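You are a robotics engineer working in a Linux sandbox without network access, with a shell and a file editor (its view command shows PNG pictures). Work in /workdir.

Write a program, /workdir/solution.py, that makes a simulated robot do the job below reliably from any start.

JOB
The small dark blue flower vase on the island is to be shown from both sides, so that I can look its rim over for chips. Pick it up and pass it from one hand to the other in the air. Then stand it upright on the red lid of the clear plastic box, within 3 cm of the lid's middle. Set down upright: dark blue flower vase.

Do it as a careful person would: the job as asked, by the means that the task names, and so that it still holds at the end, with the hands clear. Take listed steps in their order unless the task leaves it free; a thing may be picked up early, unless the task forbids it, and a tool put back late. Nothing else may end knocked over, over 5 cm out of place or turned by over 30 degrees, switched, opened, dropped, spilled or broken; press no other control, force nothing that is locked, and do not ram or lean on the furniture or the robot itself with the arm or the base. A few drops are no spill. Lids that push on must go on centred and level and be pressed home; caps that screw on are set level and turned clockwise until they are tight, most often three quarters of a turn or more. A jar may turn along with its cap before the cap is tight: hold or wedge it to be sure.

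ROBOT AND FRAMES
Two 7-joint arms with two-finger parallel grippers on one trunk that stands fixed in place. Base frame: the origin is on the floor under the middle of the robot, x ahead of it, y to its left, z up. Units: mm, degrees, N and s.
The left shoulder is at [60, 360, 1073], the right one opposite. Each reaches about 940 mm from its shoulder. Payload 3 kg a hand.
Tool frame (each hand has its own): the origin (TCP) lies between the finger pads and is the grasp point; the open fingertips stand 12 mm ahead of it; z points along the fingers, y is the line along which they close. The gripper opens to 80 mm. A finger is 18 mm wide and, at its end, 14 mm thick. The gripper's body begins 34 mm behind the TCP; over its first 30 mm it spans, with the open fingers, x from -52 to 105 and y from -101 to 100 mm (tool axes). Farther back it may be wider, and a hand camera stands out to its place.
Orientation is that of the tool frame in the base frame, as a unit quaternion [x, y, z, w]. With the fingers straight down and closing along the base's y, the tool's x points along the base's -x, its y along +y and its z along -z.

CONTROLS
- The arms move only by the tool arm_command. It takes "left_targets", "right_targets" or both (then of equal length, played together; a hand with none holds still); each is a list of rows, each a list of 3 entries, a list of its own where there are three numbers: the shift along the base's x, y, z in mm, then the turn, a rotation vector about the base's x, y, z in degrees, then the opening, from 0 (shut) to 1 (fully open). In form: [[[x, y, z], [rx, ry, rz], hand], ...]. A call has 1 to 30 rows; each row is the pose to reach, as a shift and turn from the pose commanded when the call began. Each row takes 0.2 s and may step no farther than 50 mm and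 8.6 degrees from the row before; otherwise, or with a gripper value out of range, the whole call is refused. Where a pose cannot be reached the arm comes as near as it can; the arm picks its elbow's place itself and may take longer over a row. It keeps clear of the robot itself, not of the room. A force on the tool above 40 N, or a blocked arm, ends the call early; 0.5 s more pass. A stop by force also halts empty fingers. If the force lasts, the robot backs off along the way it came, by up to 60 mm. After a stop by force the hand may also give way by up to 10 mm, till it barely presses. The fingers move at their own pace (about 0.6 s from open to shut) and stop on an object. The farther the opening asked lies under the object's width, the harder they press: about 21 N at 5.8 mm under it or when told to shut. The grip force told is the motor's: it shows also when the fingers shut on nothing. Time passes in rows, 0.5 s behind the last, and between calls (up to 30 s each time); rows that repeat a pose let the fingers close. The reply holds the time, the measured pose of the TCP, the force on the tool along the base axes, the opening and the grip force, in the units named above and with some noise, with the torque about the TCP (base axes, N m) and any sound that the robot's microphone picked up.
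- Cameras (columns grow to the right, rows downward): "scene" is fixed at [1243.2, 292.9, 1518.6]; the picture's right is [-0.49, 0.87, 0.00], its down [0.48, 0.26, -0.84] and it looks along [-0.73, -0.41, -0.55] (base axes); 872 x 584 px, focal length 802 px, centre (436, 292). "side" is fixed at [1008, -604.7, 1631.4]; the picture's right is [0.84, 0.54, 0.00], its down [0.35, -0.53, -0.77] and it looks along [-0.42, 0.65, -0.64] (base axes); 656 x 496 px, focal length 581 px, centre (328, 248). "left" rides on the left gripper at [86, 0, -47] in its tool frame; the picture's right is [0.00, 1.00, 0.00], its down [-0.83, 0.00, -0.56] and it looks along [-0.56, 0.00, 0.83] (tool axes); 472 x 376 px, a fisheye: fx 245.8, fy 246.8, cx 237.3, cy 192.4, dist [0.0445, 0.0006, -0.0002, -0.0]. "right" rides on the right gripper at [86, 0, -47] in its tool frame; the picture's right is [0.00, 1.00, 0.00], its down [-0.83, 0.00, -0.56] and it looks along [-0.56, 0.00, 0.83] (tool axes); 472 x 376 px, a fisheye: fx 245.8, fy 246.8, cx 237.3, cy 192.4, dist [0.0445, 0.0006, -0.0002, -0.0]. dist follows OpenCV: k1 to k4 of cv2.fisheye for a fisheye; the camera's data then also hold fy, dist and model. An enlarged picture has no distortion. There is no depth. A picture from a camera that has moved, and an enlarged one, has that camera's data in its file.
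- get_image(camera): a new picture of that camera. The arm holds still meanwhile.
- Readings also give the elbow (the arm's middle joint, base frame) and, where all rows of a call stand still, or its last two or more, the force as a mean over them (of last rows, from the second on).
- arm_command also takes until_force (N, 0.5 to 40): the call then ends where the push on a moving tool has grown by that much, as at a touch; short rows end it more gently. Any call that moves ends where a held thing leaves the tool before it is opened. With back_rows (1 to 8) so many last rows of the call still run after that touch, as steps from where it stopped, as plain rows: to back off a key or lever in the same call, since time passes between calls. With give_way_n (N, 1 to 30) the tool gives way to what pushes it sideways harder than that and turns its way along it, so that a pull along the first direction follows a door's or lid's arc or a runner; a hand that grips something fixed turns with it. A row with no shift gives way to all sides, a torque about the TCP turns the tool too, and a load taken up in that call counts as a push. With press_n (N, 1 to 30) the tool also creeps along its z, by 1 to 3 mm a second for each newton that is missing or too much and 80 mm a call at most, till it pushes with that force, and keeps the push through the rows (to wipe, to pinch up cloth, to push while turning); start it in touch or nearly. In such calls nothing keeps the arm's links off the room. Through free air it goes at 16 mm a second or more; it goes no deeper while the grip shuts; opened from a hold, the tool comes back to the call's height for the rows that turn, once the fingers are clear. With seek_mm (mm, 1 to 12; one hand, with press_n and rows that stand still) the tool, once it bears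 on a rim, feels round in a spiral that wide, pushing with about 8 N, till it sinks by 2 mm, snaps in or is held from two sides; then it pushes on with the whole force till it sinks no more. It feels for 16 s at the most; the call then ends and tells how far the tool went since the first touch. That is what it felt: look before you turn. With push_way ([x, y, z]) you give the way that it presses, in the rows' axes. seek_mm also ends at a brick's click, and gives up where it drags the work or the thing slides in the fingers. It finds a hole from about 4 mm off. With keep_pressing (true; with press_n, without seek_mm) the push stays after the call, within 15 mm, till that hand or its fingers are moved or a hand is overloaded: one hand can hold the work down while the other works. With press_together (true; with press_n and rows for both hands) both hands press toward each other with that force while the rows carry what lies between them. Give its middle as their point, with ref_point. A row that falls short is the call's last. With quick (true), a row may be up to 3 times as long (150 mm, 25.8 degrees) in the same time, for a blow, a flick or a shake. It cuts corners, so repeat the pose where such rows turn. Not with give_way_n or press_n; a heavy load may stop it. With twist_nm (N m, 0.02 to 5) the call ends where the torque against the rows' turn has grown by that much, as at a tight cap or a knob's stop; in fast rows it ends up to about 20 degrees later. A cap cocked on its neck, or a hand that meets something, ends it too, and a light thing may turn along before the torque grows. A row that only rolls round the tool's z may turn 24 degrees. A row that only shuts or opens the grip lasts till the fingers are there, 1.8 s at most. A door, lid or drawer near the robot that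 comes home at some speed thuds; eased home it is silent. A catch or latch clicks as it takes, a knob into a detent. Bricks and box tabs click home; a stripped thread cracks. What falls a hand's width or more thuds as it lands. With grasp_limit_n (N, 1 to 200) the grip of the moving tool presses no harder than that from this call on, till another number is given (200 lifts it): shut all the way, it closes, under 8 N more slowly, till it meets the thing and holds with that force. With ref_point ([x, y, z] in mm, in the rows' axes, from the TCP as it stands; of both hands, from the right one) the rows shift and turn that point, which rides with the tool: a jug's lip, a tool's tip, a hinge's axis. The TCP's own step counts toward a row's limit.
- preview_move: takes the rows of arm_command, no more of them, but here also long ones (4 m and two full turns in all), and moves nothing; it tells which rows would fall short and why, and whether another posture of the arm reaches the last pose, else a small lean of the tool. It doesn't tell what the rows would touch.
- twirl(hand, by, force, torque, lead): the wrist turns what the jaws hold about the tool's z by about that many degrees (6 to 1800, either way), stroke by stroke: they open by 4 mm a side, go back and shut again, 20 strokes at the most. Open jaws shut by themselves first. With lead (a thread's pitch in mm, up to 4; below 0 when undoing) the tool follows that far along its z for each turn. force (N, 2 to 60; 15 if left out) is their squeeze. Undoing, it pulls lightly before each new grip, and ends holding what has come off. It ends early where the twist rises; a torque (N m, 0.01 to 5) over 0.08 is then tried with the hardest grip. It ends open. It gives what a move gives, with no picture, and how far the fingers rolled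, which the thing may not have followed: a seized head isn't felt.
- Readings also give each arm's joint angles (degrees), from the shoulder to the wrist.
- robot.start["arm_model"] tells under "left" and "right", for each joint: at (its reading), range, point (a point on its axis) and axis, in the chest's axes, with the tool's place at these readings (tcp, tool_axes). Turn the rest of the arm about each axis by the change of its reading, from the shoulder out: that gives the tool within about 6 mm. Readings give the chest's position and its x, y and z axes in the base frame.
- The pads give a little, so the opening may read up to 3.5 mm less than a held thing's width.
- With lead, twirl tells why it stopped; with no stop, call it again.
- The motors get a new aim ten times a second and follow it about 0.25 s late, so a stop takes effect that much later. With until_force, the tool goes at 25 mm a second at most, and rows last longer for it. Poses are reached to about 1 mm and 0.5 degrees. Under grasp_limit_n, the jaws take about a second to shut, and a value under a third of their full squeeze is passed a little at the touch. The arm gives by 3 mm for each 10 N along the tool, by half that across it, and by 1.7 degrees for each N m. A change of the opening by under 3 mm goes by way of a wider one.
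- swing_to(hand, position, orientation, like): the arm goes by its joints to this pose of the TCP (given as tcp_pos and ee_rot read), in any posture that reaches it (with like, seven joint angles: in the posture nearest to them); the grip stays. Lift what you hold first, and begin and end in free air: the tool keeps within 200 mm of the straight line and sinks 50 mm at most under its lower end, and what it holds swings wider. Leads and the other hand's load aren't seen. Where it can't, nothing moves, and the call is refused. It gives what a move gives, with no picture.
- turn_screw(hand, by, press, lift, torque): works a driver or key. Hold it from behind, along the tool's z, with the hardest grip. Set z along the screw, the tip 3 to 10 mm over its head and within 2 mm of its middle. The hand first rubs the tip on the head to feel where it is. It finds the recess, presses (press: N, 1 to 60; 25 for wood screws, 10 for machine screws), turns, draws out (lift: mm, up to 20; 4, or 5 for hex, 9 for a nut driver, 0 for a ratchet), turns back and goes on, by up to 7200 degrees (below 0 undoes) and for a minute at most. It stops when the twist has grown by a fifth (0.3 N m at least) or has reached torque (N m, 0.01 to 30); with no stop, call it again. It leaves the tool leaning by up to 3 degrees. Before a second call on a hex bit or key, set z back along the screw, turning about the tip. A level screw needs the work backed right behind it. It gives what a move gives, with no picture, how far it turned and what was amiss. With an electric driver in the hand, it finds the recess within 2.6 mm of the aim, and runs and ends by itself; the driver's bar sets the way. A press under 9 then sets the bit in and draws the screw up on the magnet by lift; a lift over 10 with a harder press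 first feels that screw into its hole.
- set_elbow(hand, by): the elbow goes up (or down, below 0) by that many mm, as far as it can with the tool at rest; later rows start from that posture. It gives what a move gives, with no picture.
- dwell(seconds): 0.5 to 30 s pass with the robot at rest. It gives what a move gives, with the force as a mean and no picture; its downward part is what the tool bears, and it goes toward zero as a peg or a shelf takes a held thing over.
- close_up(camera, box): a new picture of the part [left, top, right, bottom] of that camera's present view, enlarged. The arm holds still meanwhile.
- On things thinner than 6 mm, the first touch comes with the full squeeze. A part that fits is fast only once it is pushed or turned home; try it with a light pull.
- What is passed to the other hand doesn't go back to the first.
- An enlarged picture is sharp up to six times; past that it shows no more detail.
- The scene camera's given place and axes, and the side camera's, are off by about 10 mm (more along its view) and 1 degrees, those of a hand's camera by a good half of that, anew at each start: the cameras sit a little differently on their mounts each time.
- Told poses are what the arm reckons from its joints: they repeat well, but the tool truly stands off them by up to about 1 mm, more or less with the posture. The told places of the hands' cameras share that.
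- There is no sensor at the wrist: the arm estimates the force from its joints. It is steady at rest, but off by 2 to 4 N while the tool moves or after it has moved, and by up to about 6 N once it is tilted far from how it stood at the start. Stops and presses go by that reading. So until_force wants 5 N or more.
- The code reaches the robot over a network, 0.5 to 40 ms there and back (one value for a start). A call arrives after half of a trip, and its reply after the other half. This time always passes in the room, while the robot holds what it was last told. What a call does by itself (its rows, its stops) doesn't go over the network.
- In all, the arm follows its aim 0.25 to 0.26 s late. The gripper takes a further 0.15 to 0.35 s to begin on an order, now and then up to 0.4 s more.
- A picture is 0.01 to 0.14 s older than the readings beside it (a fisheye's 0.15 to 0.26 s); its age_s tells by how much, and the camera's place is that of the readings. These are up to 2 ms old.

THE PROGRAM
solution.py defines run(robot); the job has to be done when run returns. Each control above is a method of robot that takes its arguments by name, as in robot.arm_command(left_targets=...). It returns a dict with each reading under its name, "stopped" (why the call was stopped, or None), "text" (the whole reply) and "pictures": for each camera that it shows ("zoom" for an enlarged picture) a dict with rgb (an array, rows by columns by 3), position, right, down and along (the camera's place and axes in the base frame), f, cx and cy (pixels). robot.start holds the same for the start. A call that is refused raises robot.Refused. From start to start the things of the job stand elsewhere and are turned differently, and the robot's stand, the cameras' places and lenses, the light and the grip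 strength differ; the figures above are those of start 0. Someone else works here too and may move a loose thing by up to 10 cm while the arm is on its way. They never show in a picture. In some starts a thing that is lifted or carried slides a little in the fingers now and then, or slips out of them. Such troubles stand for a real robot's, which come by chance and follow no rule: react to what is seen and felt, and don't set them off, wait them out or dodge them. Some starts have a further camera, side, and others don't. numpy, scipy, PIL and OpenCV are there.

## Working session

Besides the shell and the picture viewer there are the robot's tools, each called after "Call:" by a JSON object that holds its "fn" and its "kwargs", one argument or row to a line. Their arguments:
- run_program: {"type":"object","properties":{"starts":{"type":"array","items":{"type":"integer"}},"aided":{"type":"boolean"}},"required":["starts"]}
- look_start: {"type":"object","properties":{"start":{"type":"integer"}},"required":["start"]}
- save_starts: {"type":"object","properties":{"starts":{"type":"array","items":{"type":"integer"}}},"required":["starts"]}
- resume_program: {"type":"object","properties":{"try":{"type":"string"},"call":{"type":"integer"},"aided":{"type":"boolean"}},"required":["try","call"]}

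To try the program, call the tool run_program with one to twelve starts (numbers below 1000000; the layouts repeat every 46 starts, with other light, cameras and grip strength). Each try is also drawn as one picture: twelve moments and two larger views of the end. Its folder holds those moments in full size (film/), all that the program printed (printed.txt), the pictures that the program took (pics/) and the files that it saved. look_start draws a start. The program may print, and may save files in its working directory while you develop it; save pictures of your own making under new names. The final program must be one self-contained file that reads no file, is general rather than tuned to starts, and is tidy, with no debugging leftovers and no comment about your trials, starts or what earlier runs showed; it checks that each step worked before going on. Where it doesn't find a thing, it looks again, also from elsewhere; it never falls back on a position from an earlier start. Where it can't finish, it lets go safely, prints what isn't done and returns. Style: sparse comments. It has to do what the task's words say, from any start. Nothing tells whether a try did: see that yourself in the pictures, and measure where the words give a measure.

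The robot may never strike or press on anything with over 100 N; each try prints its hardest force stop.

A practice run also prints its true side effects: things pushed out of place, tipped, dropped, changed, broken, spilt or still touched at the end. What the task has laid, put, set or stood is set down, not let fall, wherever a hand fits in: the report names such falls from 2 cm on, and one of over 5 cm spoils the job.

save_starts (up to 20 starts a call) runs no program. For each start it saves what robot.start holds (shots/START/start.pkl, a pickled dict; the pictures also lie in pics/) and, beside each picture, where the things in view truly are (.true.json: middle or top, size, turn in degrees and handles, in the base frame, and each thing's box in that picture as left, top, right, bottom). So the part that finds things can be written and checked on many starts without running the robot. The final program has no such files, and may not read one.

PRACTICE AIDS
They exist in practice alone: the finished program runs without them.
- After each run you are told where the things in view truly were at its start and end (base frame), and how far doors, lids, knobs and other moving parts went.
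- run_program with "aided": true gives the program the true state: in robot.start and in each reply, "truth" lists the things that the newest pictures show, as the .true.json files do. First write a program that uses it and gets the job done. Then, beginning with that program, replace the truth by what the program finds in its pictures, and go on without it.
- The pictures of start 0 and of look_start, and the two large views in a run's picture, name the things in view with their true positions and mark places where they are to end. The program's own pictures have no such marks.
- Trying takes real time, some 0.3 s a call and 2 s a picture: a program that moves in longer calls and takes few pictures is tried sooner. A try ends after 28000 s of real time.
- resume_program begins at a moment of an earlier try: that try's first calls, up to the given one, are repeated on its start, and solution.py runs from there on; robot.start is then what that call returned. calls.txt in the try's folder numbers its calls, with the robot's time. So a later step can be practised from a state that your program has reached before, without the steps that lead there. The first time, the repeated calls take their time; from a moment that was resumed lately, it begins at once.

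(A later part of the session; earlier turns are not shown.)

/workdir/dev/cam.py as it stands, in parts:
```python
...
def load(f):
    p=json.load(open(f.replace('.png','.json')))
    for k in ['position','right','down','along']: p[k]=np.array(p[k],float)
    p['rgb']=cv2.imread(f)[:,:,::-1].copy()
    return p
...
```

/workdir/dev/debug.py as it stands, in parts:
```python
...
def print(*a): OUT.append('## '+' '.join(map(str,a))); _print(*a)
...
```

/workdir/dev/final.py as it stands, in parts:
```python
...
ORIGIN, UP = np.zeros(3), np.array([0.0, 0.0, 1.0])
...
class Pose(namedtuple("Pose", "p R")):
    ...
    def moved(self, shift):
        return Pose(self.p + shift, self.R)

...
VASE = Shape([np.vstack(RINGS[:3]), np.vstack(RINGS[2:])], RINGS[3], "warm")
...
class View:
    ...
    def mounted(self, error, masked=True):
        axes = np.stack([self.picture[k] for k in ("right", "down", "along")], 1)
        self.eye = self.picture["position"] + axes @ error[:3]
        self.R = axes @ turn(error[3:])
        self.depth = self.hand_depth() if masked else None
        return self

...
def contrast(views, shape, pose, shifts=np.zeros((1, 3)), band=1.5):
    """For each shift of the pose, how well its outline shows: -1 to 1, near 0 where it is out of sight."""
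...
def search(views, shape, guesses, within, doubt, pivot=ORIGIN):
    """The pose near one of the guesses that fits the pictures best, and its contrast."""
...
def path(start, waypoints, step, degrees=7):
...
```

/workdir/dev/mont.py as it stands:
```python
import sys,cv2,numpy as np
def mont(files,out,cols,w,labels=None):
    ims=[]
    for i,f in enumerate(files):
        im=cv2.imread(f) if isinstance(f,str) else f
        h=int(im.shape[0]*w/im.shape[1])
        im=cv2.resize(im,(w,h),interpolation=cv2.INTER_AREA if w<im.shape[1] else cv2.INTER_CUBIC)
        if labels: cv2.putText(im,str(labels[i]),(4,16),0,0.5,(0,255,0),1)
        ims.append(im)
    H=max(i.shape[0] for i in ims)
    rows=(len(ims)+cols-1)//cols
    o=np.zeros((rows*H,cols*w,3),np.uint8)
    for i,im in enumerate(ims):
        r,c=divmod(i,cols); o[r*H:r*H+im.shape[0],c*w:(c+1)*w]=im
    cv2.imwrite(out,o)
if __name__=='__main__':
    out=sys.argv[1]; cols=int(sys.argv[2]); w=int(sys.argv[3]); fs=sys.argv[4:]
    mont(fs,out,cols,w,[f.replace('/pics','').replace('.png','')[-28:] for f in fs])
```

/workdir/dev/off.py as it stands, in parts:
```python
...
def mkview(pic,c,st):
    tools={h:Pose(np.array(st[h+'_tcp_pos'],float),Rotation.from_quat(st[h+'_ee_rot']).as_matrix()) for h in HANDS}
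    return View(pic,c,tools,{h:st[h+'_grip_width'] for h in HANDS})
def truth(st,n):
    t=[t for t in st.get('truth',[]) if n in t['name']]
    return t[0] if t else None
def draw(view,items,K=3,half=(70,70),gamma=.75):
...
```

```bash
cd /workdir && grep -v "reaches\|search" runs/016_start18/out.txt | cut -c1-230 | sed -n 1,200p
```

```text
  t2.2 left 2 [468.8, 205.9, 1312.7] w 80.2 80.2 F [0.7, -1.2, 0.6] elb 1399.0 T ([810.0, 34.0, 972.0], 0, -90.0) 
  t6.2 right 2 [475.9, -412.3, 1243.3] w 80.2 80.2 F [0.6, -0.4, -0.7] elb 1394.1 T ([810.0, 34.0, 972.0], 0, -90.0) 
calibrate 2.0s (np.float64(914.2), [[-1.9, 6.8, 9.1], [2.8, -4.9, 4.3]])
find_lid 2.8s 0.88
find_vase 6.4s ('[808.3, 32.8, 971.4] tilt 0 hd 1', 0.87)
survey 9.5s (('[808.3, 32.8, 971.4] tilt 0 hd 1', 'T', ([810.0, 34.0, 972.0], 0, -90.0)), [766.8, -217.5, 981.6], ([770.0, -216.0, 973.0], 0, -90.0))
plan 0.0s ('left', '[808.3, 32.8, 971.4] tilt 0 hd -64', 'grasp', [0.99, 0.0, -0.14], [0.0, 0.0, 74.0], Meeting(spot=array([808.        ,  24.        , 914.19094803]), headings={'left': -83, 'right': 83}), 4)
  t22.5 right 21 [785.2, -164.0, 1216.9] w 80.2 80.2 F [0.5, -2.2, 0.4] elb 1307.1 T ([810.0, 34.0, 972.0], 0, -90.0) 
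  t27.2 left 21 [750.9, 149.1, 1164.7] w 80.2 80.2 F [-0.4, -1.3, -0.9] elb 1354.9 T ([810.0, 34.0, 972.0], 0, -90.0) 
follow_lid 0.0s ([767.5, -215.6, 982.2], ([770.0, -216.0, 973.0], 0, -90.0))
track 0.2s ('[809.1, 34.0, 971.4] tilt 0 hd -64', 'T', ([810.0, 34.0, 972.0], 0, -90.0))
  t29.8 left 4 [770.0, 113.7, 1100.9] w 80.2 80.2 F [1.3, -2.1, -0.6] elb 1329.1 T ([810.0, 34.0, 972.0], 0, -90.0) 
follow_lid 0.0s ([767.8, -214.7, 982.2], ([770.0, -216.0, 973.0], 0, -90.0))
track 0.2s ('[809.0, 34.3, 971.4] tilt 0 hd -64', 'T', ([810.0, 34.0, 972.0], 0, -90.0))
  t32.4 left 4 [778.0, 96.3, 1038.0] w 80.2 80.2 F [-0.1, -0.7, -1.4] elb 1301.0 T ([810.0, 34.0, 972.0], 0, -90.0) 
follow_lid 0.0s ([768.1, -214.3, 982.2], ([770.0, -216.0, 973.0], 0, -90.0))
track 0.2s ('[808.8, 34.2, 971.4] tilt 0 hd -64', 'T', ([810.0, 34.0, 972.0], 0, -90.0))
  t34.7 left 3 [792.7, 67.7, 1023.1] w 80.2 80.2 F [-0.4, -0.6, -1.5] elb 1282.1 T ([810.0, 34.0, 972.0], 0, -90.0) 
follow_lid 0.0s ([768.2, -213.3, 982.2], ([770.0, -216.0, 973.0], 0, -90.0))
track 0.2s ('[808.4, 35.2, 971.4] tilt 0 hd -64', 'T', ([810.0, 34.0, 972.0], 0, -90.0))
  t38.0 left 4 [808.3, 35.2, 1018.1] w 80.2 80.2 F [1.4, -0.8, -1.7] elb 1260.9 T ([810.0, 34.0, 972.0], 0, -90.0) 
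  t39.9 left 3 [808.2, 35.0, 1018.0] w 28.1 80.2 F [1.4, -0.4, -1.9] elb 1260.9 T ([809.0, 34.0, 972.0], 1, -90.0) 
  t41.4 left 5 [808.2, 24.4, 1043.6] w 28.1 80.2 F [0.9, -0.8, -1.0] elb 1228.1 T ([809.0, 23.0, 997.0], 1, -109.0) 
  t43.5 right 8 [799.8, -45.9, 1076.7] w 28.1 80.2 F [0.8, -1.8, 0.6] elb 1250.0 T ([809.0, 22.0, 997.0], 1, -109.0) 
  t44.4 left 2 [808.5, 24.6, 1074.7] w 28.1 80.2 F [0.9, -3.1, -2.0] elb 1240.0 T ([809.0, 23.0, 1029.0], 1, -109.0) 
sense_held 0.3s ('[807.9, 24.4, 1019.2] tilt 1 hd -83', 'h 113.0', 'T', ([809.0, 23.0, 1029.0], 1, -109.0))
## Looking again, as the vase has shifted in the left hand.
  t48.1 left 9 [808.6, 24.0, 1034.7] w 28.1 80.2 F [0.1, -3.3, -0.2] elb 1224.0 T ([809.0, 22.0, 989.0], 1, -109.0) 
  t50.2 left 3 [808.4, 24.0, 1033.0] w 28.1 80.2 F [-0.3, -1.6, -0.2] elb 1224.0 T ([809.0, 22.0, 987.0], 1, -109.0) 
  t51.3 left 3 [808.6, 24.0, 1031.0] w 28.1 80.2 F [-0.2, -1.8, -0.4] elb 1222.8 T ([809.0, 22.0, 985.0], 1, -109.0) 
  t52.5 left 3 [808.4, 24.0, 1029.7] w 28.1 80.2 F [-0.6, -1.6, -0.3] elb 1222.0 T ([809.0, 22.0, 984.0], 1, -109.0) 
  t53.6 left 3 [808.5, 23.9, 1028.3] w 28.1 80.2 F [-0.6, -2.0, -0.5] elb 1222.0 T ([809.0, 22.0, 983.0], 1, -109.0) 
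  t54.7 left 3 [808.7, 23.6, 1026.9] w 28.1 80.2 F [-0.1, -2.0, -0.6] elb 1221.0 T ([809.0, 22.0, 981.0], 1, -109.0) 
  t55.8 left 3 [808.3, 24.7, 1025.0] w 28.1 80.2 F [0.4, -1.8, -1.5] elb 1221.0 T ([809.0, 23.0, 979.0], 1, -109.0) 
  t56.9 left 3 [808.4, 24.7, 1023.8] w 28.1 80.2 F [-0.3, -1.5, -1.6] elb 1220.1 T ([809.0, 23.0, 978.0], 1, -109.0) 
  t58.1 left 3 [808.3, 24.5, 1022.0] w 28.1 80.2 F [-0.3, -1.5, -1.6] elb 1220.1 T ([809.0, 23.0, 976.0], 1, -109.0) 
  t59.2 left 3 [808.4, 24.5, 1020.8] w 28.1 80.2 F [-0.1, -0.7, -1.8] elb 1219.0 T ([809.0, 23.0, 975.0], 1, -109.0) 
  t60.3 left 3 [808.2, 24.2, 1018.8] w 28.1 80.2 F [-1.0, -0.2, -2.2] elb 1218.1 T ([809.0, 22.0, 973.0], 1, -109.0) 
  t61.4 left 3 [808.2, 24.3, 1017.9] w 28.1 80.2 F [-0.8, 0.2, -0.7] elb 1217.0 T ([809.0, 22.0, 972.0], 1, -109.0) 
  t62.5 left 3 [808.3, 24.3, 1017.9] w 28.1 80.2 F [-0.5, 0.5, 2.8] elb 1216.9 T ([809.0, 22.0, 972.0], 1, -109.0) 
  t63.7 left 3 [808.3, 24.4, 1017.8] w 28.1 80.2 F [-0.5, 0.6, 5.8] elb 1216.9 T ([809.0, 22.0, 972.0], 1, -109.0) 
set_down 0.0s ('[807.9, 24.4, 1019.2] tilt 1 hd -83', 'T', ([809.0, 22.0, 972.0], 1, -109.0))
  t66.0 left 3 [808.3, 24.3, 1017.9] w 33.4 80.2 F [0.4, 0.1, 0.4] elb 1216.9 T ([810.0, 23.0, 972.0], 0, -109.0) 
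  t67.5 left 3 [808.3, 24.3, 1017.9] w 42.2 80.2 F [0.1, -0.3, 0.3] elb 1216.9 T ([810.0, 23.0, 972.0], 0, -109.0) 
  t69.1 left 3 [808.3, 24.2, 1017.9] w 80.2 80.2 F [0.0, -0.3, 0.0] elb 1216.9 T ([810.0, 23.0, 972.0], 0, -109.0) 
  t71.2 left 8 [799.8, 93.4, 1170.0] w 80.2 80.2 F [-1.6, -2.1, -0.2] elb 1285.1 T ([810.0, 23.0, 972.0], 0, -109.0) 
  t73.1 right 7 [790.8, -114.5, 1170.3] w 80.2 80.2 F [0.3, -0.9, 0.5] elb 1294.1 T ([810.0, 23.0, 972.0], 0, -109.0) 
  t77.8 left 21 [658.4, 254.4, 1224.1] w 80.2 80.2 F [1.4, -1.2, -0.1] elb 1372.1 T ([810.0, 23.0, 972.0], 0, -109.0) 
  t82.6 right 21 [658.1, -205.5, 1224.7] w 80.2 80.2 F [-0.4, -0.5, -0.7] elb 1367.1 T ([810.0, 23.0, 972.0], 0, -109.0) 
find_lid 1.4s 0.81
find_vase 3.1s ('[808.1, 21.6, 971.5] tilt 0 hd -0', 0.85)
survey 5.0s (('[808.1, 21.6, 971.5] tilt 0 hd -0', 'T', ([810.0, 23.0, 972.0], 0, -109.0)), [766.8, -216.6, 981.9], ([770.0, -216.0, 973.0], 0, -90.0))
plan 0.0s ('left', '[808.1, 21.6, 971.5] tilt 0 hd -64', 'grasp', [0.99, 0.0, -0.14], [0.0, 0.0, 74.0], Meeting(spot=array([808.        ,  24.        , 914.19094803]), headings={'left': -83, 'right': 83}), 4)
  t93.4 right 21 [784.8, -164.4, 1216.9] w 80.2 80.2 F [-0.9, -1.3, -1.0] elb 1307.9 T ([810.0, 23.0, 972.0], 0, -109.0) 
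  t98.1 left 21 [752.2, 138.5, 1165.9] w 80.2 80.2 F [-1.1, -1.8, -1.2] elb 1353.0 T ([810.0, 23.0, 972.0], 0, -109.0) 
follow_lid 0.0s ([767.7, -215.8, 982.2], ([770.0, -216.0, 973.0], 0, -90.0))
track 0.2s ('[808.8, 22.3, 971.5] tilt 0 hd -64', 'T', ([810.0, 23.0, 972.0], 0, -109.0))
  t100.8 left 4 [770.1, 102.1, 1099.4] w 80.2 80.2 F [0.3, -0.2, -0.6] elb 1326.1 T ([810.0, 23.0, 972.0], 0, -109.0) 
follow_lid 0.0s ([767.6, -214.5, 982.2], ([770.0, -216.0, 973.0], 0, -90.0))
track 0.2s ('[808.1, 22.9, 971.5] tilt 0 hd -64', 'T', ([810.0, 23.0, 972.0], 0, -109.0))
  t103.3 left 4 [778.4, 85.6, 1038.4] w 80.2 80.2 F [-1.5, -1.5, -0.4] elb 1299.1 T ([810.0, 23.0, 972.0], 0, -109.0) 
follow_lid 0.0s ([768.0, -214.5, 982.2], ([770.0, -216.0, 973.0], 0, -90.0))
track 0.2s ('[808.5, 22.4, 971.5] tilt 0 hd -64', 'T', ([810.0, 23.0, 972.0], 0, -109.0))
  t105.7 left 3 [791.8, 55.9, 1023.5] w 80.2 80.2 F [-0.8, -0.1, -0.8] elb 1279.0 T ([810.0, 23.0, 972.0], 0, -109.0) 
follow_lid 0.0s ([768.3, -213.2, 982.2], ([770.0, -216.0, 973.0], 0, -90.0))
track 0.2s ('[807.8, 23.9, 971.5] tilt 0 hd -64', 'T', ([810.0, 23.0, 972.0], 0, -109.0))
  t109.0 left 4 [808.0, 23.7, 1017.6] w 80.2 80.2 F [-0.2, -2.1, 0.4] elb 1257.1 T ([810.0, 23.0, 972.0], 0, -109.0) 
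  t110.8 left 3 [808.0, 23.8, 1017.9] w 28.5 80.2 F [-0.3, -2.4, 0.0] elb 1257.2 T ([809.0, 22.0, 972.0], 1, -109.0) 
  t112.3 left 5 [808.5, 24.9, 1042.9] w 28.5 80.2 F [0.8, -1.7, -0.9] elb 1227.0 T ([809.0, 23.0, 997.0], 1, -127.0) 
  t114.4 right 8 [800.4, -45.5, 1076.2] w 28.5 80.2 F [-0.7, -3.0, -0.4] elb 1249.1 T ([809.0, 22.0, 997.0], 1, -127.0) 
  t115.3 left 2 [808.4, 24.9, 1074.6] w 28.5 80.2 F [0.5, -2.2, -3.1] elb 1240.0 T ([809.0, 23.0, 1029.0], 1, -127.0) 
sense_held 0.3s ('[807.7, 23.4, 1027.1] tilt 1 hd -83', 'h 104.7', 'T', ([809.0, 23.0, 1028.0], 1, -127.0))
  t120.3 right 7 [807.3, 24.3, 1050.4] w 28.5 80.2 F [1.7, -2.6, -1.3] elb 1212.2 T ([809.0, 23.0, 1028.0], 1, -127.0) 
  t122.0 right 3 [808.0, 24.3, 1050.4] w 28.5 31.9 F [4.1, -2.0, -1.0] elb 1211.9 T ([808.0, 23.0, 1029.0], 0, -128.0) 
  t123.5 left 3 [808.3, 23.7, 1074.3] w 33.4 31.9 F [1.2, -2.6, -1.6] elb 1239.0 T ([807.0, 23.0, 1028.0], 0, -128.0) 
  t125.1 left 3 [808.4, 23.7, 1074.2] w 42.6 31.9 F [1.0, -2.6, -1.5] elb 1239.0 T ([807.0, 23.0, 1028.0], 0, -128.0) 
  t126.6 left 3 [808.4, 23.8, 1074.1] w 80.2 31.9 F [0.9, -2.3, -1.8] elb 1239.0 T ([807.0, 23.0, 1028.0], 0, -128.0) 
  t128.1 left 5 [793.5, 142.0, 1140.9] w 80.2 31.9 F [-0.8, -2.0, 0.1] elb 1288.0 T ([808.0, 23.0, 1028.0], 0, -128.0) 
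sense_held 0.3s ('[806.6, 22.7, 1026.5] tilt 1 hd -83', 'h 81.2', 'T', ([807.0, 23.0, 1028.0], 0, -128.0))
follow_lid 0.4s ([768.3, -213.2, 982.2], ([770.0, -216.0, 973.0], 0, -90.0))
  t131.2 right 4 [800.0, -19.5, 1049.9] w 80.2 31.9 F [1.1, -1.8, -0.5] elb 1232.0 T ([800.0, -20.0, 1028.0], 1, -127.0) 
  t132.5 right 4 [790.5, -79.0, 1050.9] w 80.2 31.9 F [-0.2, 0.2, 0.5] elb 1254.0 T ([790.0, -80.0, 1029.0], 0, -127.0) 
  t134.0 right 5 [786.4, -108.1, 1086.4] w 80.2 31.9 F [1.4, -1.1, -1.5] elb 1272.1 T ([786.0, -109.0, 1065.0], 0, -127.0) 
  t135.5 right 4 [776.6, -168.1, 1085.8] w 80.2 31.9 F [0.0, -1.3, -1.3] elb 1282.9 T ([777.0, -169.0, 1064.0], 1, -127.0) 
  t136.7 right 3 [768.4, -211.6, 1085.2] w 80.2 31.9 F [-0.2, -2.0, -1.6] elb 1287.2 T ([768.0, -212.0, 1063.0], 1, -127.0) 
sense_held 0.3s ('[766.9, -214.2, 1062.2] tilt 1 hd -82', 'h 80.7', 'T', ([768.0, -212.0, 1063.0], 1, -127.0))
follow_lid 0.4s ([768.6, -214.0, 982.2], ([770.0, -216.0, 973.0], 0, -90.0))
  t139.7 right 4 [768.6, -211.4, 1066.3] w 80.2 31.9 F [0.1, -1.6, -0.8] elb 1280.0 T ([769.0, -212.0, 1044.0], 1, -127.0) 
  t141.9 right 3 [769.0, -211.6, 1065.2] w 80.2 31.9 F [0.4, -1.5, -1.3] elb 1280.2 T ([769.0, -212.0, 1043.0], 1, -127.0) 
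  t143.0 right 3 [768.9, -211.7, 1063.8] w 80.2 31.9 F [0.0, -1.8, -1.0] elb 1279.2 T ([769.0, -212.0, 1042.0], 1, -127.0) 
  t144.1 right 3 [768.9, -211.7, 1062.5] w 80.2 31.9 F [-0.8, -1.5, -1.5] elb 1279.0 T ([769.0, -212.0, 1040.0], 1, -127.0) 
  t145.2 right 3 [769.0, -211.5, 1060.8] w 80.2 31.9 F [-0.3, -1.2, -0.8] elb 1278.0 T ([769.0, -212.0, 1039.0], 1, -127.0) 
  t146.3 right 3 [768.8, -211.7, 1059.8] w 80.2 31.9 F [-0.3, -1.3, -0.9] elb 1278.0 T ([769.0, -212.0, 1038.0], 1, -127.0) 
  t147.5 right 3 [768.9, -211.5, 1057.7] w 80.2 31.9 F [-0.1, -1.1, -0.7] elb 1276.8 T ([769.0, -212.0, 1036.0], 1, -127.0) 
  t148.6 right 3 [768.9, -211.4, 1057.7] w 80.2 31.9 F [-0.1, -0.8, 3.1] elb 1276.8 T ([769.0, -212.0, 1036.0], 1, -127.0) 
  t149.7 right 3 [768.9, -210.7, 1057.6] w 80.2 31.9 F [-0.5, -0.6, 6.5] elb 1276.8 T ([769.0, -212.0, 1036.0], 0, -127.0) 
set_down 0.0s ('[766.9, -214.2, 1062.2] tilt 1 hd -82', 'T', ([769.0, -212.0, 1036.0], 0, -127.0))
  t152.1 right 3 [768.9, -210.8, 1057.6] w 80.2 36.9 F [0.4, -1.1, 0.3] elb 1276.8 T ([769.0, -211.0, 1036.0], 0, -127.0) 
  t153.6 right 3 [768.9, -210.8, 1057.6] w 80.2 46.0 F [0.5, -1.0, 0.3] elb 1276.8 T ([769.0, -211.0, 1036.0], 0, -127.0) 
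  t155.1 right 3 [768.9, -210.8, 1057.6] w 80.2 80.2 F [0.5, -0.7, 0.4] elb 1276.8 T ([769.0, -211.0, 1036.0], 0, -127.0) 
  t156.6 left 5 [785.0, 210.8, 1172.6] w 80.2 80.2 F [0.7, -1.8, -1.4] elb 1300.9 T ([769.0, -211.0, 1036.0], 0, -127.0) 
  t158.6 right 7 [761.0, -281.2, 1167.0] w 80.2 80.2 F [1.0, -1.4, -0.4] elb 1308.0 T ([769.0, -211.0, 1036.0], 0, -127.0) 
  t163.3 right 21 [616.4, -444.8, 1224.2] w 80.2 80.2 F [0.1, -1.3, -1.6] elb 1388.1 T ([769.0, -211.0, 1036.0], 0, -127.0) 
  t167.4 left 18 [616.9, 15.8, 1224.2] w 80.2 80.2 F [1.0, -0.9, 0.4] elb 1342.0 T ([769.0, -211.0, 1036.0], 0, -127.0) 
find_lid 1.5s 0.69
find_vase 3.0s ('[767.8, -211.8, 1035.7] tilt 0 hd 4', 0.84)
survey 5.0s (('[767.8, -211.8, 1035.7] tilt 0 hd 4', 'T', ([769.0, -211.0, 1036.0], 0, -127.0)), [767.5, -217.5, 981.9], ([770.0, -216.0, 973.0], 0, -90.0))
## Done: the vase went from hand to hand and stands on the lid.
```

```bash
cd /workdir && grep -v "reaches\|search" runs/016_start27/out.txt | cut -c1-230 | tail -50
```

```text
track 0.2s ('[891.3, 72.9, 973.7] tilt 0 hd -59', 'T', ([893.0, 73.0, 972.0], 0, -85.0))
  t86.4 left 4 [855.7, 132.7, 1039.4] w 80.0 80.0 F [0.3, -0.9, 1.3] elb 1255.0 T ([893.0, 73.0, 972.0], 0, -85.0) 
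follow_lid 0.0s ([880.2, -98.6, 984.2], ([881.0, -100.0, 973.0], 0, -90.0))
track 0.2s ('[891.7, 72.8, 973.7] tilt 0 hd -59', 'T', ([893.0, 73.0, 972.0], 0, -85.0))
  t88.7 left 3 [872.0, 104.9, 1025.0] w 80.0 80.0 F [0.2, -1.2, 0.7] elb 1228.2 T ([893.0, 73.0, 972.0], 0, -85.0) 
follow_lid 0.0s ([880.3, -98.5, 984.2], ([881.0, -100.0, 973.0], 0, -90.0))
track 0.2s ('[891.3, 73.1, 973.7] tilt 0 hd -59', 'T', ([893.0, 73.0, 972.0], 0, -85.0))
  t91.9 left 4 [890.8, 72.8, 1021.0] w 80.0 80.0 F [0.1, -0.1, 1.2] elb 1196.0 T ([893.0, 73.0, 972.0], 0, -85.0) 
  t93.8 left 3 [890.7, 72.7, 1021.0] w 28.9 80.0 F [0.3, 0.3, 1.2] elb 1196.0 T ([892.0, 73.0, 972.0], 1, -85.0) 
  t95.5 left 5 [856.1, 100.3, 1044.9] w 28.9 80.0 F [1.6, -1.0, -0.8] elb 1221.1 T ([859.0, 101.0, 995.0], 3, -98.0) 
  t96.9 left 4 [807.7, 136.4, 1044.9] w 28.9 80.0 F [1.0, -2.6, -1.0] elb 1221.0 T ([811.0, 136.0, 995.0], 3, -115.0) 
  t99.0 right 8 [791.2, 68.5, 1078.0] w 28.9 80.0 F [-1.0, -0.5, -1.6] elb 1241.0 T ([811.0, 136.0, 995.0], 3, -115.0) 
  t100.0 left 2 [808.1, 135.7, 1076.0] w 28.9 80.0 F [-0.3, -1.1, -2.0] elb 1232.1 T ([811.0, 136.0, 1026.0], 3, -115.0) 
sense_held 0.3s ('[811.1, 133.9, 1025.8] tilt 3 hd -90', 'h 107.9', 'T', ([811.0, 135.0, 1026.0], 3, -115.0))
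  t104.9 right 7 [809.7, 134.1, 1052.7] w 28.9 80.0 F [-1.5, 0.9, 1.5] elb 1169.2 T ([811.0, 135.0, 1027.0], 3, -115.0) 
  t106.6 right 3 [809.8, 134.2, 1052.3] w 28.9 30.4 F [-2.3, 1.7, 1.6] elb 1169.2 T ([811.0, 135.0, 1027.0], 3, -115.0) 
  t107.9 left 3 [808.0, 135.5, 1076.7] w 33.9 30.0 F [0.3, -2.1, -0.1] elb 1231.9 T ([810.0, 136.0, 1026.0], 1, -115.0) 
  t109.4 left 3 [808.0, 135.5, 1076.7] w 42.9 30.0 F [0.6, -2.1, 0.0] elb 1231.9 T ([810.0, 136.0, 1026.0], 1, -115.0) 
  t111.2 left 3 [808.1, 135.5, 1076.7] w 80.0 30.0 F [0.6, -2.0, -0.1] elb 1231.9 T ([810.0, 136.0, 1026.0], 1, -115.0) 
  t112.7 left 5 [807.7, 254.8, 1142.9] w 80.0 30.0 F [-0.2, -1.9, -0.2] elb 1241.9 T ([811.0, 136.0, 1026.0], 1, -115.0) 
sense_held 0.3s ('[811.4, 131.7, 1025.8] tilt 1 hd -90', 'h 84.5', 'T', ([810.0, 135.0, 1026.0], 1, -115.0))
follow_lid 0.4s ([880.3, -98.5, 984.2], ([881.0, -100.0, 973.0], 0, -90.0))
  t115.7 right 4 [822.3, 94.1, 1052.3] w 80.0 30.0 F [-0.1, 3.5, 0.6] elb 1178.0 T ([823.0, 95.0, 1026.0], 1, -115.0) 
  t117.0 right 4 [837.8, 39.5, 1053.0] w 80.0 30.0 F [0.8, 0.3, 0.0] elb 1188.1 T ([838.0, 41.0, 1027.0], 1, -115.0) 
  t118.6 right 5 [847.6, 12.0, 1092.1] w 80.0 30.0 F [0.9, 1.1, -3.7] elb 1199.1 T ([847.0, 13.0, 1066.0], 1, -114.0) 
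  t119.9 right 4 [863.0, -42.1, 1092.7] w 80.0 30.0 F [-0.4, 0.8, -1.6] elb 1195.0 T ([863.0, -41.0, 1066.0], 1, -114.0) 
  t121.2 right 4 [879.8, -95.2, 1092.5] w 80.0 26.4 F [-0.6, 2.3, -1.5] elb 1178.3 T ([879.0, -94.0, 1060.0], 1, -106.0) 
sense_held 0.3s ('[880.1, -97.0, 1059.8] tilt 0 hd -88', 'h 90.0', 'T', ([879.0, -93.0, 1060.0], 1, -106.0))
follow_lid 0.4s ([880.7, -97.2, 984.2], ([881.0, -100.0, 973.0], 0, -90.0))
  t124.0 right 3 [879.7, -95.3, 1077.4] w 80.0 26.3 F [-0.1, 1.1, -1.7] elb 1173.0 T ([879.0, -93.0, 1045.0], 1, -106.0) 
  t126.1 right 3 [879.6, -95.1, 1076.2] w 80.0 26.3 F [0.1, 0.6, -1.8] elb 1172.1 T ([879.0, -93.0, 1044.0], 1, -106.0) 
  t127.3 right 3 [879.9, -95.1, 1075.0] w 80.0 26.3 F [0.3, 0.1, -1.6] elb 1172.1 T ([879.0, -93.0, 1043.0], 1, -106.0) 
  t128.4 right 3 [879.8, -95.1, 1073.2] w 80.0 26.3 F [0.0, 1.4, -2.2] elb 1171.1 T ([880.0, -93.0, 1041.0], 1, -106.0) 
  t129.5 right 3 [880.0, -95.2, 1072.1] w 80.0 26.3 F [-0.1, 0.3, -2.9] elb 1170.1 T ([880.0, -93.0, 1040.0], 1, -106.0) 
  t130.6 right 3 [880.1, -95.2, 1070.5] w 80.0 26.3 F [-1.1, -0.5, -2.4] elb 1169.9 T ([880.0, -93.0, 1038.0], 1, -106.0) 
  t131.7 right 3 [880.2, -95.2, 1068.9] w 80.0 26.3 F [-1.3, 1.1, -1.7] elb 1169.0 T ([880.0, -93.0, 1037.0], 1, -106.0) 
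  t132.9 right 3 [880.0, -95.3, 1068.0] w 80.0 26.3 F [-0.7, 1.5, 1.3] elb 1169.0 T ([880.0, -93.0, 1036.0], 1, -106.0) 
  t134.0 right 3 [879.9, -95.3, 1067.9] w 80.0 26.3 F [-0.2, 1.9, 3.8] elb 1169.0 T ([880.0, -93.0, 1036.0], 1, -106.0) 
set_down 0.0s ('[880.1, -97.0, 1059.8] tilt 0 hd -88', 'T', ([880.0, -93.0, 1036.0], 1, -106.0))
  t136.1 right 3 [879.9, -95.3, 1068.0] w 80.0 31.5 F [-1.6, 1.4, -0.3] elb 1169.0 T ([877.0, -92.0, 1037.0], 5, -104.0) 
  t137.8 right 3 [879.9, -95.4, 1068.0] w 80.0 40.6 F [-1.2, 2.5, -0.1] elb 1169.0 T ([873.0, -92.0, 1036.0], 1, -104.0) 
  t139.6 right 3 [879.9, -95.3, 1068.0] w 80.0 80.0 F [0.0, 2.0, -0.2] elb 1169.0 T ([872.0, -92.0, 1036.0], 0, -104.0) 
  t141.2 left 5 [805.9, 324.2, 1175.8] w 80.0 80.0 F [-0.3, -1.8, 0.0] elb 1228.0 T ([872.0, -92.0, 1036.0], 0, -104.0) 
  t143.2 right 7 [865.7, -164.2, 1169.2] w 80.0 80.0 F [-2.1, 0.9, -1.3] elb 1228.0 T ([872.0, -92.0, 1036.0], 0, -104.0) 
  t147.9 right 21 [699.8, -326.0, 1226.7] w 80.0 80.0 F [-1.1, 1.8, 1.0] elb 1352.0 T ([872.0, -92.0, 1036.0], 0, -104.0) 
  t152.1 left 18 [700.7, 132.9, 1227.1] w 80.0 80.0 F [1.2, -1.6, 1.9] elb 1316.1 T ([872.0, -92.0, 1036.0], 0, -104.0) 
find_lid 1.3s 0.72
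find_vase 3.0s ('[870.6, -92.3, 1037.9] tilt 0 hd 2', 0.87)
survey 4.7s (('[870.6, -92.3, 1037.9] tilt 0 hd 2', 'T', ([872.0, -92.0, 1036.0], 0, -104.0)), [879.2, -100.5, 984.0], ([881.0, -100.0, 973.0], 0, -90.0))
## Done: the vase went from hand to hand and stands on the lid.
```

```bash
cd /workdir && cat > dev/rel.py <<'EOF'
import glob,re,ast,numpy as np
for f in sorted(glob.glob('runs/01[1-9]_*/out.txt')+glob.glob('runs/0[2-9]*/out.txt')):
    L=open(f).read().split('\n')
    for i,l in enumerate(L):
        if l.startswith('set_down'):
            rows=[x for x in L[i-1:i+5] if x.startswith('  t')]
            def P(x):
                m=re.search(r't[\d.]+ (\w+) \d+ (\[.*?\]) w ([\d.]+) ([\d.]+) F (\[.*?\]) elb [\d.]+ T (\(.*?\)|None)',x)
                return m.group(1),ast.literal_eval(m.group(2)),float(m.group(3 if m.group(1)=='left' else 4)),ast.literal_eval(m.group(5)),ast.literal_eval(m.group(6))
            try:
                r=[P(x) for x in rows[:4]]
                print(f[5:-8].ljust(12),r[0][0].ljust(5),'w',r[0][2],'h %.0f'%(r[0][1][2]-r[0][4][0][2]+57.5),'F',r[0][3],'tilts',[x[4][1] for x in r],'moved',np.round(np.array(r[-1][4][0])-r[0][4][0]).tolist())
            except Exception as e: print(f,e)
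EOF
python3 dev/rel.py
```

```text
011_start1   right w 32.2 h 79 F [1.7, 4.3, 6.5] tilts [0, 0, 0, 0] moved [-3.0, 1.0, 0.0]
011_start17  right w 26.9 h 89 F [2.8, -1.3, 3.4] tilts [2, 0, 0, 0] moved [-3.0, 0.0, 0.0]
011_start21  right w 34.8 h 76 F [0.7, 2.1, 5.2] tilts [1, 0, 0, 0] moved [1.0, 0.0, 0.0]
011_start3   right w 26.8 h 88 F [-1.2, -1.3, 5.9] tilts [1, 0, 0, 0] moved [0.0, 1.0, 0.0]
011_start5   right w 31.2 h 81 F [0.4, 5.4, -0.3] tilts [1, 0, 0, 0] moved [0.0, 1.0, 0.0]
011_start7   right w 27.0 h 88 F [-1.4, 1.4, 3.5] tilts [2, 0, 0, 0] moved [-2.0, 1.0, 0.0]
012_start0   right w 26.5 h 89 F [-1.9, 4.8, 5.8] tilts [1, 1, 0, 0] moved [4.0, 0.0, 0.0]
012_start10  right w 25.8 h 90 F [-2.2, 0.0, 5.1] tilts [1, 0, 0, 0] moved [0.0, 1.0, 0.0]
012_start11  right w 31.2 h 81 F [-1.0, 0.3, 3.2] tilts [0, 0, 0, 0] moved [0.0, 1.0, 0.0]
012_start12  right w 26.2 h 89 F [1.0, -2.5, 5.6] tilts [2, 0, 0, 0] moved [1.0, 1.0, 0.0]
012_start13  right w 26.2 h 90 F [2.1, 0.8, 6.1] tilts [2, 0, 0, 0] moved [0.0, 2.0, 0.0]
012_start14  right w 26.7 h 89 F [-1.8, 1.5, 2.7] tilts [1, 0, 0, 0] moved [-4.0, 2.0, 0.0]
012_start15  right w 31.7 h 80 F [-3.2, -0.6, 3.0] tilts [1, 0, 0, 0] moved [0.0, 0.0, 0.0]
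012_start2   right w 26.7 h 88 F [-0.6, -1.0, 4.5] tilts [1, 0, 0, 0] moved [2.0, 0.0, 0.0]
012_start4   right w 26.1 h 90 F [0.5, 1.4, 5.0] tilts [1, 0, 0, 0] moved [-1.0, 2.0, 0.0]
012_start6   right w 32.2 h 81 F [2.0, 4.9, 3.2] tilts [2, 0, 0, 0] moved [0.0, 1.0, 0.0]
012_start8   right w 33.1 h 79 F [0.0, 0.0, 4.8] tilts [1, 0, 0, 0] moved [0.0, 1.0, 0.0]
012_start9   right w 32.0 h 81 F [0.4, 0.3, 6.1] tilts [1, 0, 0, 0] moved [14.0, -2.0, 0.0]
013_start19  right w 27.8 h 99 F [-0.7, -0.1, 0.2] tilts [2, 0, 0, 0] moved [0.0, 2.0, 0.0]
015_start15  right w 28.1 h 103 F [-2.2, -2.4, 5.0] tilts [1, 0, 0, 0] moved [0.0, -1.0, 0.0]
015_start2   right w 26.8 h 94 F [-0.4, 0.1, 4.8] tilts [2, 0, 0, 0] moved [0.0, 2.0, 0.0]
015_start20  right w 58.1 h 74 F [-1.4, -1.4, 8.2] tilts [100, 100, 100, 100] moved [0.0, 0.0, 0.0]
015_start20  right w 26.7 h 94 F [0.2, 0.6, 2.3] tilts [1, 0, 0, 0] moved [1.0, 0.0, 0.0]
016_start1   right w 26.5 h 89 F [2.8, 4.4, 4.8] tilts [0, 0, 0, 0] moved [0.0, -1.0, 0.0]
016_start15  right w 32.0 h 80 F [-2.8, -2.0, 4.7] tilts [0, 0, 0, 0] moved [0.0, 0.0, 0.0]
016_start18  left  w 28.1 h 103 F [-0.5, 0.6, 5.8] tilts [1, 0, 0, 0] moved [1.0, 1.0, 0.0]
016_start18  right w 31.9 h 79 F [-0.5, -0.6, 6.5] tilts [0, 0, 0, 0] moved [0.0, 1.0, 0.0]
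016_start2   right w 26.1 h 90 F [-2.5, -1.9, 5.3] tilts [0, 0, 0, 0] moved [0.0, 0.0, 1.0]
016_start21  right w 26.4 h 88 F [0.4, 0.9, 3.9] tilts [4, 3, 0, 0] moved [5.0, -3.0, -1.0]
016_start24  right w 31.5 h 81 F [-0.5, 1.6, 4.6] tilts [1, 0, 0, 0] moved [0.0, 0.0, 0.0]
016_start25  right w 25.8 h 90 F [1.7, 0.1, 1.6] tilts [2, 0, 0, 0] moved [-1.0, -2.0, 0.0]
016_start26  right w 29.5 h 84 F [-4.2, -4.9, 1.1] tilts [1, 0, 0, 0] moved [1.0, 1.0, 0.0]
016_start27  right w 26.3 h 89 F [-0.2, 1.9, 3.8] tilts [1, 5, 1, 0] moved [-8.0, 1.0, 0.0]
016_start28  right w 26.2 h 90 F [3.1, -1.6, 4.0] tilts [0, 4, 0, 0] moved [-7.0, 1.0, 1.0]
016_start29  right w 31.9 h 80 F [-1.0, 2.1, 4.7] tilts [1, 0, 0, 0] moved [0.0, 0.0, 0.0]
016_start3   right w 31.2 h 81 F [-1.5, -0.5, 4.9] tilts [0, 0, 0, 0] moved [0.0, 0.0, 0.0]
```

```bash
cd /workdir && cat dev/off.py | head -60; grep -n "search" runs/016_start18/out.txt | head -20; ls runs/016_start18/pics | head -40
```

```text
import sys,pickle,glob,time; sys.path.insert(0,'dev')
from p1 import *
from mont import mont
def mkview(pic,c,st):
    tools={h:Pose(np.array(st[h+'_tcp_pos'],float),Rotation.from_quat(st[h+'_ee_rot']).as_matrix()) for h in HANDS}
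    return View(pic,c,tools,{h:st[h+'_grip_width'] for h in HANDS})
def truth(st,n):
    t=[t for t in st.get('truth',[]) if n in t['name']]
    return t[0] if t else None
def draw(view,items,K=3,half=(70,70),gamma=.75):
    im=cv2.resize(view.picture['rgb'][:,:,::-1],None,fx=K,fy=K,interpolation=cv2.INTER_CUBIC)
    im=(255*(im/255.)**gamma).astype(np.uint8); c=None
    for shape,pose in items:
        X,N=outline(view.eye,shape,pose,2.5); u=(view.project(X)+.5)*K-.5; hid=np.isnan(view.sample(view.tones['bright'],X[None])[0])
        for q,h in zip(u,hid): cv2.circle(im,(int(round(q[0])),int(round(q[1]))),1,(255,255,0) if h else (0,255,0),-1)
        if c is None: c=u.mean(0)
    if half is None: return im
    return cv2.getRectSubPix(im,(2*half[0]*K,2*half[1]*K),tuple(map(float,np.clip(c,0,[472*K,376*K]))))
15:    search warm 1 [809.1, 34.0, 943.8] tilt 0.0 0.75
20:    search warm 1 [809.0, 34.3, 943.8] tilt 0.0 0.73
25:    search warm 1 [808.8, 34.2, 943.7] tilt 0.0 0.71
30:    search warm 1 [808.4, 35.2, 943.7] tilt 0.0 0.74
38:    search warm 1 [808.1, 24.6, 991.7] tilt 0.5 0.73
76:    search warm 1 [808.8, 22.3, 944.0] tilt 0.0 0.70
81:    search warm 1 [808.1, 22.9, 943.9] tilt 0.0 0.69
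86:    search warm 1 [808.5, 22.4, 943.9] tilt 0.0 0.73
91:    search warm 1 [807.8, 23.9, 943.9] tilt 0.0 0.71
99:    search warm 1 [807.9, 22.8, 999.6] tilt 1.4 0.76
107:    search warm 1 [806.3, 22.3, 999.0] tilt 1.1 0.71
109:    search pale 9 [648.1, -98.2, 982.2] tilt 0.0 0.02
117:    search warm 1 [766.3, -214.6, 1034.7] tilt 1.5 0.69
119:    search pale 9 [768.6, -214.0, 982.2] tilt 0.0 0.51
000_left.json
000_left.png
000_right.json
000_right.png
000_scene.json
000_scene.png
000_side.json
000_side.png
002_left.json
002_left.png
005_left.json
005_left.png
008_right.json
008_right.png
011_right.json
011_right.png
022_left.json
022_left.png
026_left.json
026_left.png
031_left.json
031_left.png
035_left.json
035_left.png
044_left.json
044_left.png
045_right.json
045_right.png
078_left.json
078_left.png
079_right.json
079_right.png
090_left.json
090_left.png
094_left.json
094_left.png
099_left.json
099_left.png
103_left.json
103_left.png
```

```bash
cd /workdir && for r in 012_start9 016_start28 016_start21 012_start0 012_start14; do echo $r; grep -A5 -B3 "^set_down" runs/$r/out.txt | cut -c1-200; done
```

```text
012_start9
  t73.7 right 3 [720.8, -144.8, 1059.5] w 79.5 32.0 F [0.1, -1.0, 0.2] elb 1321.0 T ([721.0, -145.0, 1036.0], 1, -117.0) 
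  t74.8 right 3 [720.8, -144.6, 1059.2] w 79.5 32.0 F [0.0, -0.9, 4.3] elb 1321.0 T ([721.0, -144.0, 1036.0], 1, -117.0) 
  t76.0 right 3 [720.6, -144.5, 1059.1] w 79.5 32.0 F [0.4, 0.3, 6.1] elb 1320.9 T ([720.0, -144.0, 1036.0], 1, -117.0) 
set_down 0.0s ('[721.0, -146.8, 1061.6] tilt 1 hd -87', 'T', ([720.0, -144.0, 1036.0], 1, -117.0))
  t78.1 right 3 [720.8, -144.5, 1059.2] w 79.5 37.0 F [-0.4, -1.6, 1.5] elb 1321.1 T ([723.0, -145.0, 1036.0], 0, -118.0) 
  t79.5 right 3 [720.8, -144.4, 1059.2] w 79.5 46.2 F [-0.5, -1.2, 1.2] elb 1321.1 T ([727.0, -145.0, 1036.0], 0, -118.0) 
  t81.0 right 3 [720.8, -144.4, 1059.2] w 79.5 79.9 F [-0.2, -1.8, 0.7] elb 1321.1 T ([734.0, -146.0, 1036.0], 0, -120.0) 
  t82.5 left 5 [767.6, 274.8, 1174.4] w 79.5 79.9 F [-0.2, 0.3, -1.9] elb 1310.1 T ([734.0, -146.0, 1036.0], 0, -120.0) 
  t84.6 right 7 [706.2, -213.9, 1167.6] w 79.5 79.9 F [0.2, -3.2, -0.2] elb 1356.9 T ([734.0, -146.0, 1036.0], 0, -120.0) 
016_start28
  t92.6 right 3 [709.5, -97.3, 1068.4] w 79.6 26.2 F [3.3, -1.8, -1.3] elb 1338.1 T ([710.0, -96.0, 1036.0], 0, -112.0) 
  t93.8 right 3 [709.2, -97.2, 1067.6] w 79.6 26.2 F [3.3, -1.4, 2.0] elb 1338.1 T ([710.0, -96.0, 1036.0], 0, -112.0) 
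  t94.9 right 3 [709.2, -97.2, 1067.6] w 79.6 26.2 F [3.1, -1.6, 4.0] elb 1338.1 T ([710.0, -96.0, 1035.0], 0, -112.0) 
set_down 0.0s ('[708.6, -101.1, 1066.1] tilt 1 hd -94', 'T', ([710.0, -96.0, 1035.0], 0, -112.0))
  t97.3 right 3 [709.1, -97.1, 1067.8] w 79.6 31.3 F [3.1, 0.3, -1.8] elb 1338.1 T ([707.0, -96.0, 1037.0], 4, -115.0) 
  t98.8 right 3 [709.0, -97.2, 1067.8] w 79.6 40.3 F [2.9, 0.0, -2.5] elb 1338.1 T ([703.0, -95.0, 1036.0], 0, -115.0) 
  t100.4 right 3 [709.1, -97.1, 1067.8] w 79.6 80.0 F [4.0, -0.2, -1.9] elb 1338.1 T ([703.0, -95.0, 1036.0], 0, -115.0) 
  t102.0 left 5 [807.8, 324.5, 1176.3] w 79.6 80.0 F [-0.8, -0.6, 2.4] elb 1222.0 T ([703.0, -95.0, 1036.0], 0, -115.0) 
  t104.0 right 7 [687.7, -164.2, 1171.7] w 79.6 80.0 F [3.6, 0.3, -2.6] elb 1374.8 T ([703.0, -95.0, 1036.0], 0, -115.0) 
016_start21
  t80.0 right 3 [767.5, 54.1, 1068.3] w 80.1 26.4 F [0.3, 1.6, -1.9] elb 1258.1 T ([770.0, 54.0, 1037.0], 4, -127.0) 
  t81.1 right 3 [767.5, 54.0, 1067.9] w 80.1 26.4 F [0.3, 1.2, 1.4] elb 1258.1 T ([770.0, 54.0, 1037.0], 4, -127.0) 
  t82.2 right 3 [767.5, 53.9, 1067.9] w 80.1 26.4 F [0.4, 0.9, 3.9] elb 1258.1 T ([770.0, 54.0, 1037.0], 4, -127.0) 
set_down 0.0s ('[769.0, 51.3, 1054.2] tilt 3 hd -86', 'T', ([770.0, 54.0, 1037.0], 4, -127.0))
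  t84.6 right 3 [767.6, 54.0, 1068.0] w 80.1 31.5 F [0.6, 1.6, -0.4] elb 1258.1 T ([772.0, 52.0, 1037.0], 3, -127.0) 
  t86.1 right 3 [767.6, 54.0, 1068.0] w 80.1 40.5 F [0.1, 1.7, -1.0] elb 1258.1 T ([774.0, 51.0, 1036.0], 0, -127.0) 
  t87.8 right 3 [767.6, 54.0, 1068.0] w 80.1 79.5 F [-0.5, 1.6, -0.9] elb 1258.1 T ([775.0, 51.0, 1036.0], 0, -127.0) 
  t89.3 left 5 [744.2, 468.7, 1173.3] w 80.1 79.5 F [0.8, -2.0, 2.2] elb 1233.9 T ([775.0, 51.0, 1036.0], 0, -127.0) 
  t91.2 right 7 [755.0, -14.6, 1167.1] w 80.1 79.5 F [0.7, 1.7, -0.8] elb 1314.0 T ([775.0, 51.0, 1036.0], 0, -127.0) 
012_start0
  t85.1 right 3 [806.0, -148.4, 1067.8] w 79.7 26.5 F [-1.5, 3.1, -0.8] elb 1270.8 T ([806.0, -149.0, 1036.0], 1, -108.0) 
  t86.2 right 3 [806.0, -148.2, 1067.8] w 79.7 26.5 F [-2.0, 4.1, 3.7] elb 1270.8 T ([806.0, -149.0, 1036.0], 1, -108.0) 
  t87.3 right 3 [806.0, -147.9, 1067.7] w 79.7 26.5 F [-1.9, 4.8, 5.8] elb 1271.0 T ([806.0, -148.0, 1036.0], 1, -108.0) 
set_down 0.0s ('[805.8, -151.2, 1062.8] tilt 1 hd -90', 'T', ([806.0, -148.0, 1036.0], 1, -108.0))
  t89.7 right 3 [806.1, -148.0, 1067.7] w 79.7 31.6 F [0.2, 4.4, -2.0] elb 1271.0 T ([809.0, -148.0, 1036.0], 1, -113.0) 
  t91.0 right 3 [806.1, -148.0, 1067.7] w 79.7 40.5 F [-0.2, 4.2, -2.1] elb 1271.0 T ([810.0, -148.0, 1036.0], 0, -113.0) 
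  t92.7 right 3 [806.1, -148.0, 1067.7] w 79.7 79.7 F [0.2, 4.3, -2.0] elb 1271.0 T ([810.0, -148.0, 1036.0], 0, -113.0) 
  t94.2 left 5 [808.0, 275.6, 1174.9] w 79.7 79.7 F [2.4, 0.3, -0.7] elb 1240.0 T ([810.0, -148.0, 1036.0], 0, -113.0) 
  t96.2 right 7 [788.7, -216.5, 1166.8] w 79.7 79.7 F [-2.6, 2.8, -0.8] elb 1313.0 T ([810.0, -148.0, 1036.0], 0, -113.0) 
012_start14
  t119.6 right 3 [718.7, -121.3, 1067.8] w 79.7 26.7 F [-1.3, 1.0, -4.6] elb 1321.0 T ([719.0, -124.0, 1036.0], 2, -121.0) 
  t120.7 right 3 [718.7, -121.4, 1067.4] w 79.7 26.7 F [-2.2, 1.7, -1.6] elb 1321.0 T ([719.0, -124.0, 1036.0], 1, -121.0) 
  t121.8 right 3 [718.8, -121.5, 1067.4] w 79.7 26.7 F [-1.8, 1.5, 2.7] elb 1320.9 T ([720.0, -124.0, 1036.0], 1, -121.0) 
set_down 0.0s ('[718.3, -123.7, 1060.9] tilt 1 hd -87', 'T', ([720.0, -124.0, 1036.0], 1, -121.0))
  t124.2 right 3 [718.6, -121.3, 1067.6] w 79.7 31.8 F [-2.1, 2.5, -2.3] elb 1321.0 T ([717.0, -123.0, 1036.0], 0, -119.0) 
  t125.7 right 3 [718.6, -121.3, 1067.6] w 79.7 40.8 F [-1.6, 2.0, -3.4] elb 1321.0 T ([716.0, -122.0, 1036.0], 0, -119.0) 
  t127.2 right 3 [718.6, -121.3, 1067.6] w 79.7 79.7 F [-1.9, 1.9, -4.1] elb 1321.0 T ([716.0, -122.0, 1036.0], 0, -119.0) 
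  t128.8 left 5 [792.6, 307.3, 1174.5] w 79.7 79.7 F [-0.5, 1.0, -0.4] elb 1249.9 T ([716.0, -122.0, 1036.0], 0, -119.0) 
  t130.7 right 7 [706.0, -190.2, 1166.2] w 79.7 79.7 F [-2.0, 2.5, -4.6] elb 1355.1 T ([716.0, -122.0, 1036.0], 0, -119.0) 
```

```bash
cd /workdir && cat > dev/t10.py <<'EOF'
import sys; sys.path.insert(0,'dev')
from off import *
D=pickle.load(open('runs/016_start18/log.pkl','rb'))
ims=[]
L=[e for e in D['log'] if e[0]=='sense_held']
for k in (0,2):
    views=[mkview(p,c,st).mounted(D['mount'][c]) for _,c,p,st in L[k:k+2]]
    t=truth(L[k+1][3],'vase'); T=Pose(np.array(t['centre'])-27.5*UP,np.eye(3))
    tool=views[0].tool
    for dz in range(-15,16,3): print(dz, [round(float(contrast([v],VASE,T.moved([-1,1.2,dz]))[0]),2) for v in views], [round(float(contrast([v],VASE,T.moved([-1,1.2,dz]),band=3.5)[0]),2) for v in views])
    for v in views: ims.append(draw(v,[(VASE,T)],K=3,half=(110,110)))
cv2.imwrite('dev/v.png',np.vstack([np.hstack(ims[:2]),np.hstack(ims[2:])]))
EOF
python3 dev/t10.py
```

```text
-15 [0.49, 0.56] [0.61, 0.77]
-12 [0.63, 0.61] [0.59, 0.69]
-9 [0.64, 0.61] [0.59, 0.78]
-6 [0.6, 0.54] [0.62, 0.74]
-3 [0.58, 0.66] [0.7, 0.69]
0 [0.64, 0.65] [0.75, 0.62]
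3 [0.64, 0.47] [0.75, 0.55]
6 [0.47, 0.26] [0.74, 0.5]
9 [0.37, 0.14] [0.69, 0.42]
12 [0.32, 0.1] [0.54, 0.4]
15 [0.31, 0.15] [0.47, 0.39]
-15 [0.47, 0.52] [0.61, 0.73]
-12 [0.63, 0.58] [0.61, 0.72]
-9 [0.64, 0.62] [0.59, 0.69]
-6 [0.59, 0.53] [0.63, 0.73]
-3 [0.59, 0.59] [0.67, 0.72]
0 [0.66, 0.67] [0.73, 0.68]
3 [0.69, 0.53] [0.75, 0.56]
6 [0.51, 0.33] [0.75, 0.55]
9 [0.4, 0.2] [0.68, 0.46]
12 [0.33, 0.11] [0.57, 0.41]
15 [0.29, 0.15] [0.46, 0.39]
```

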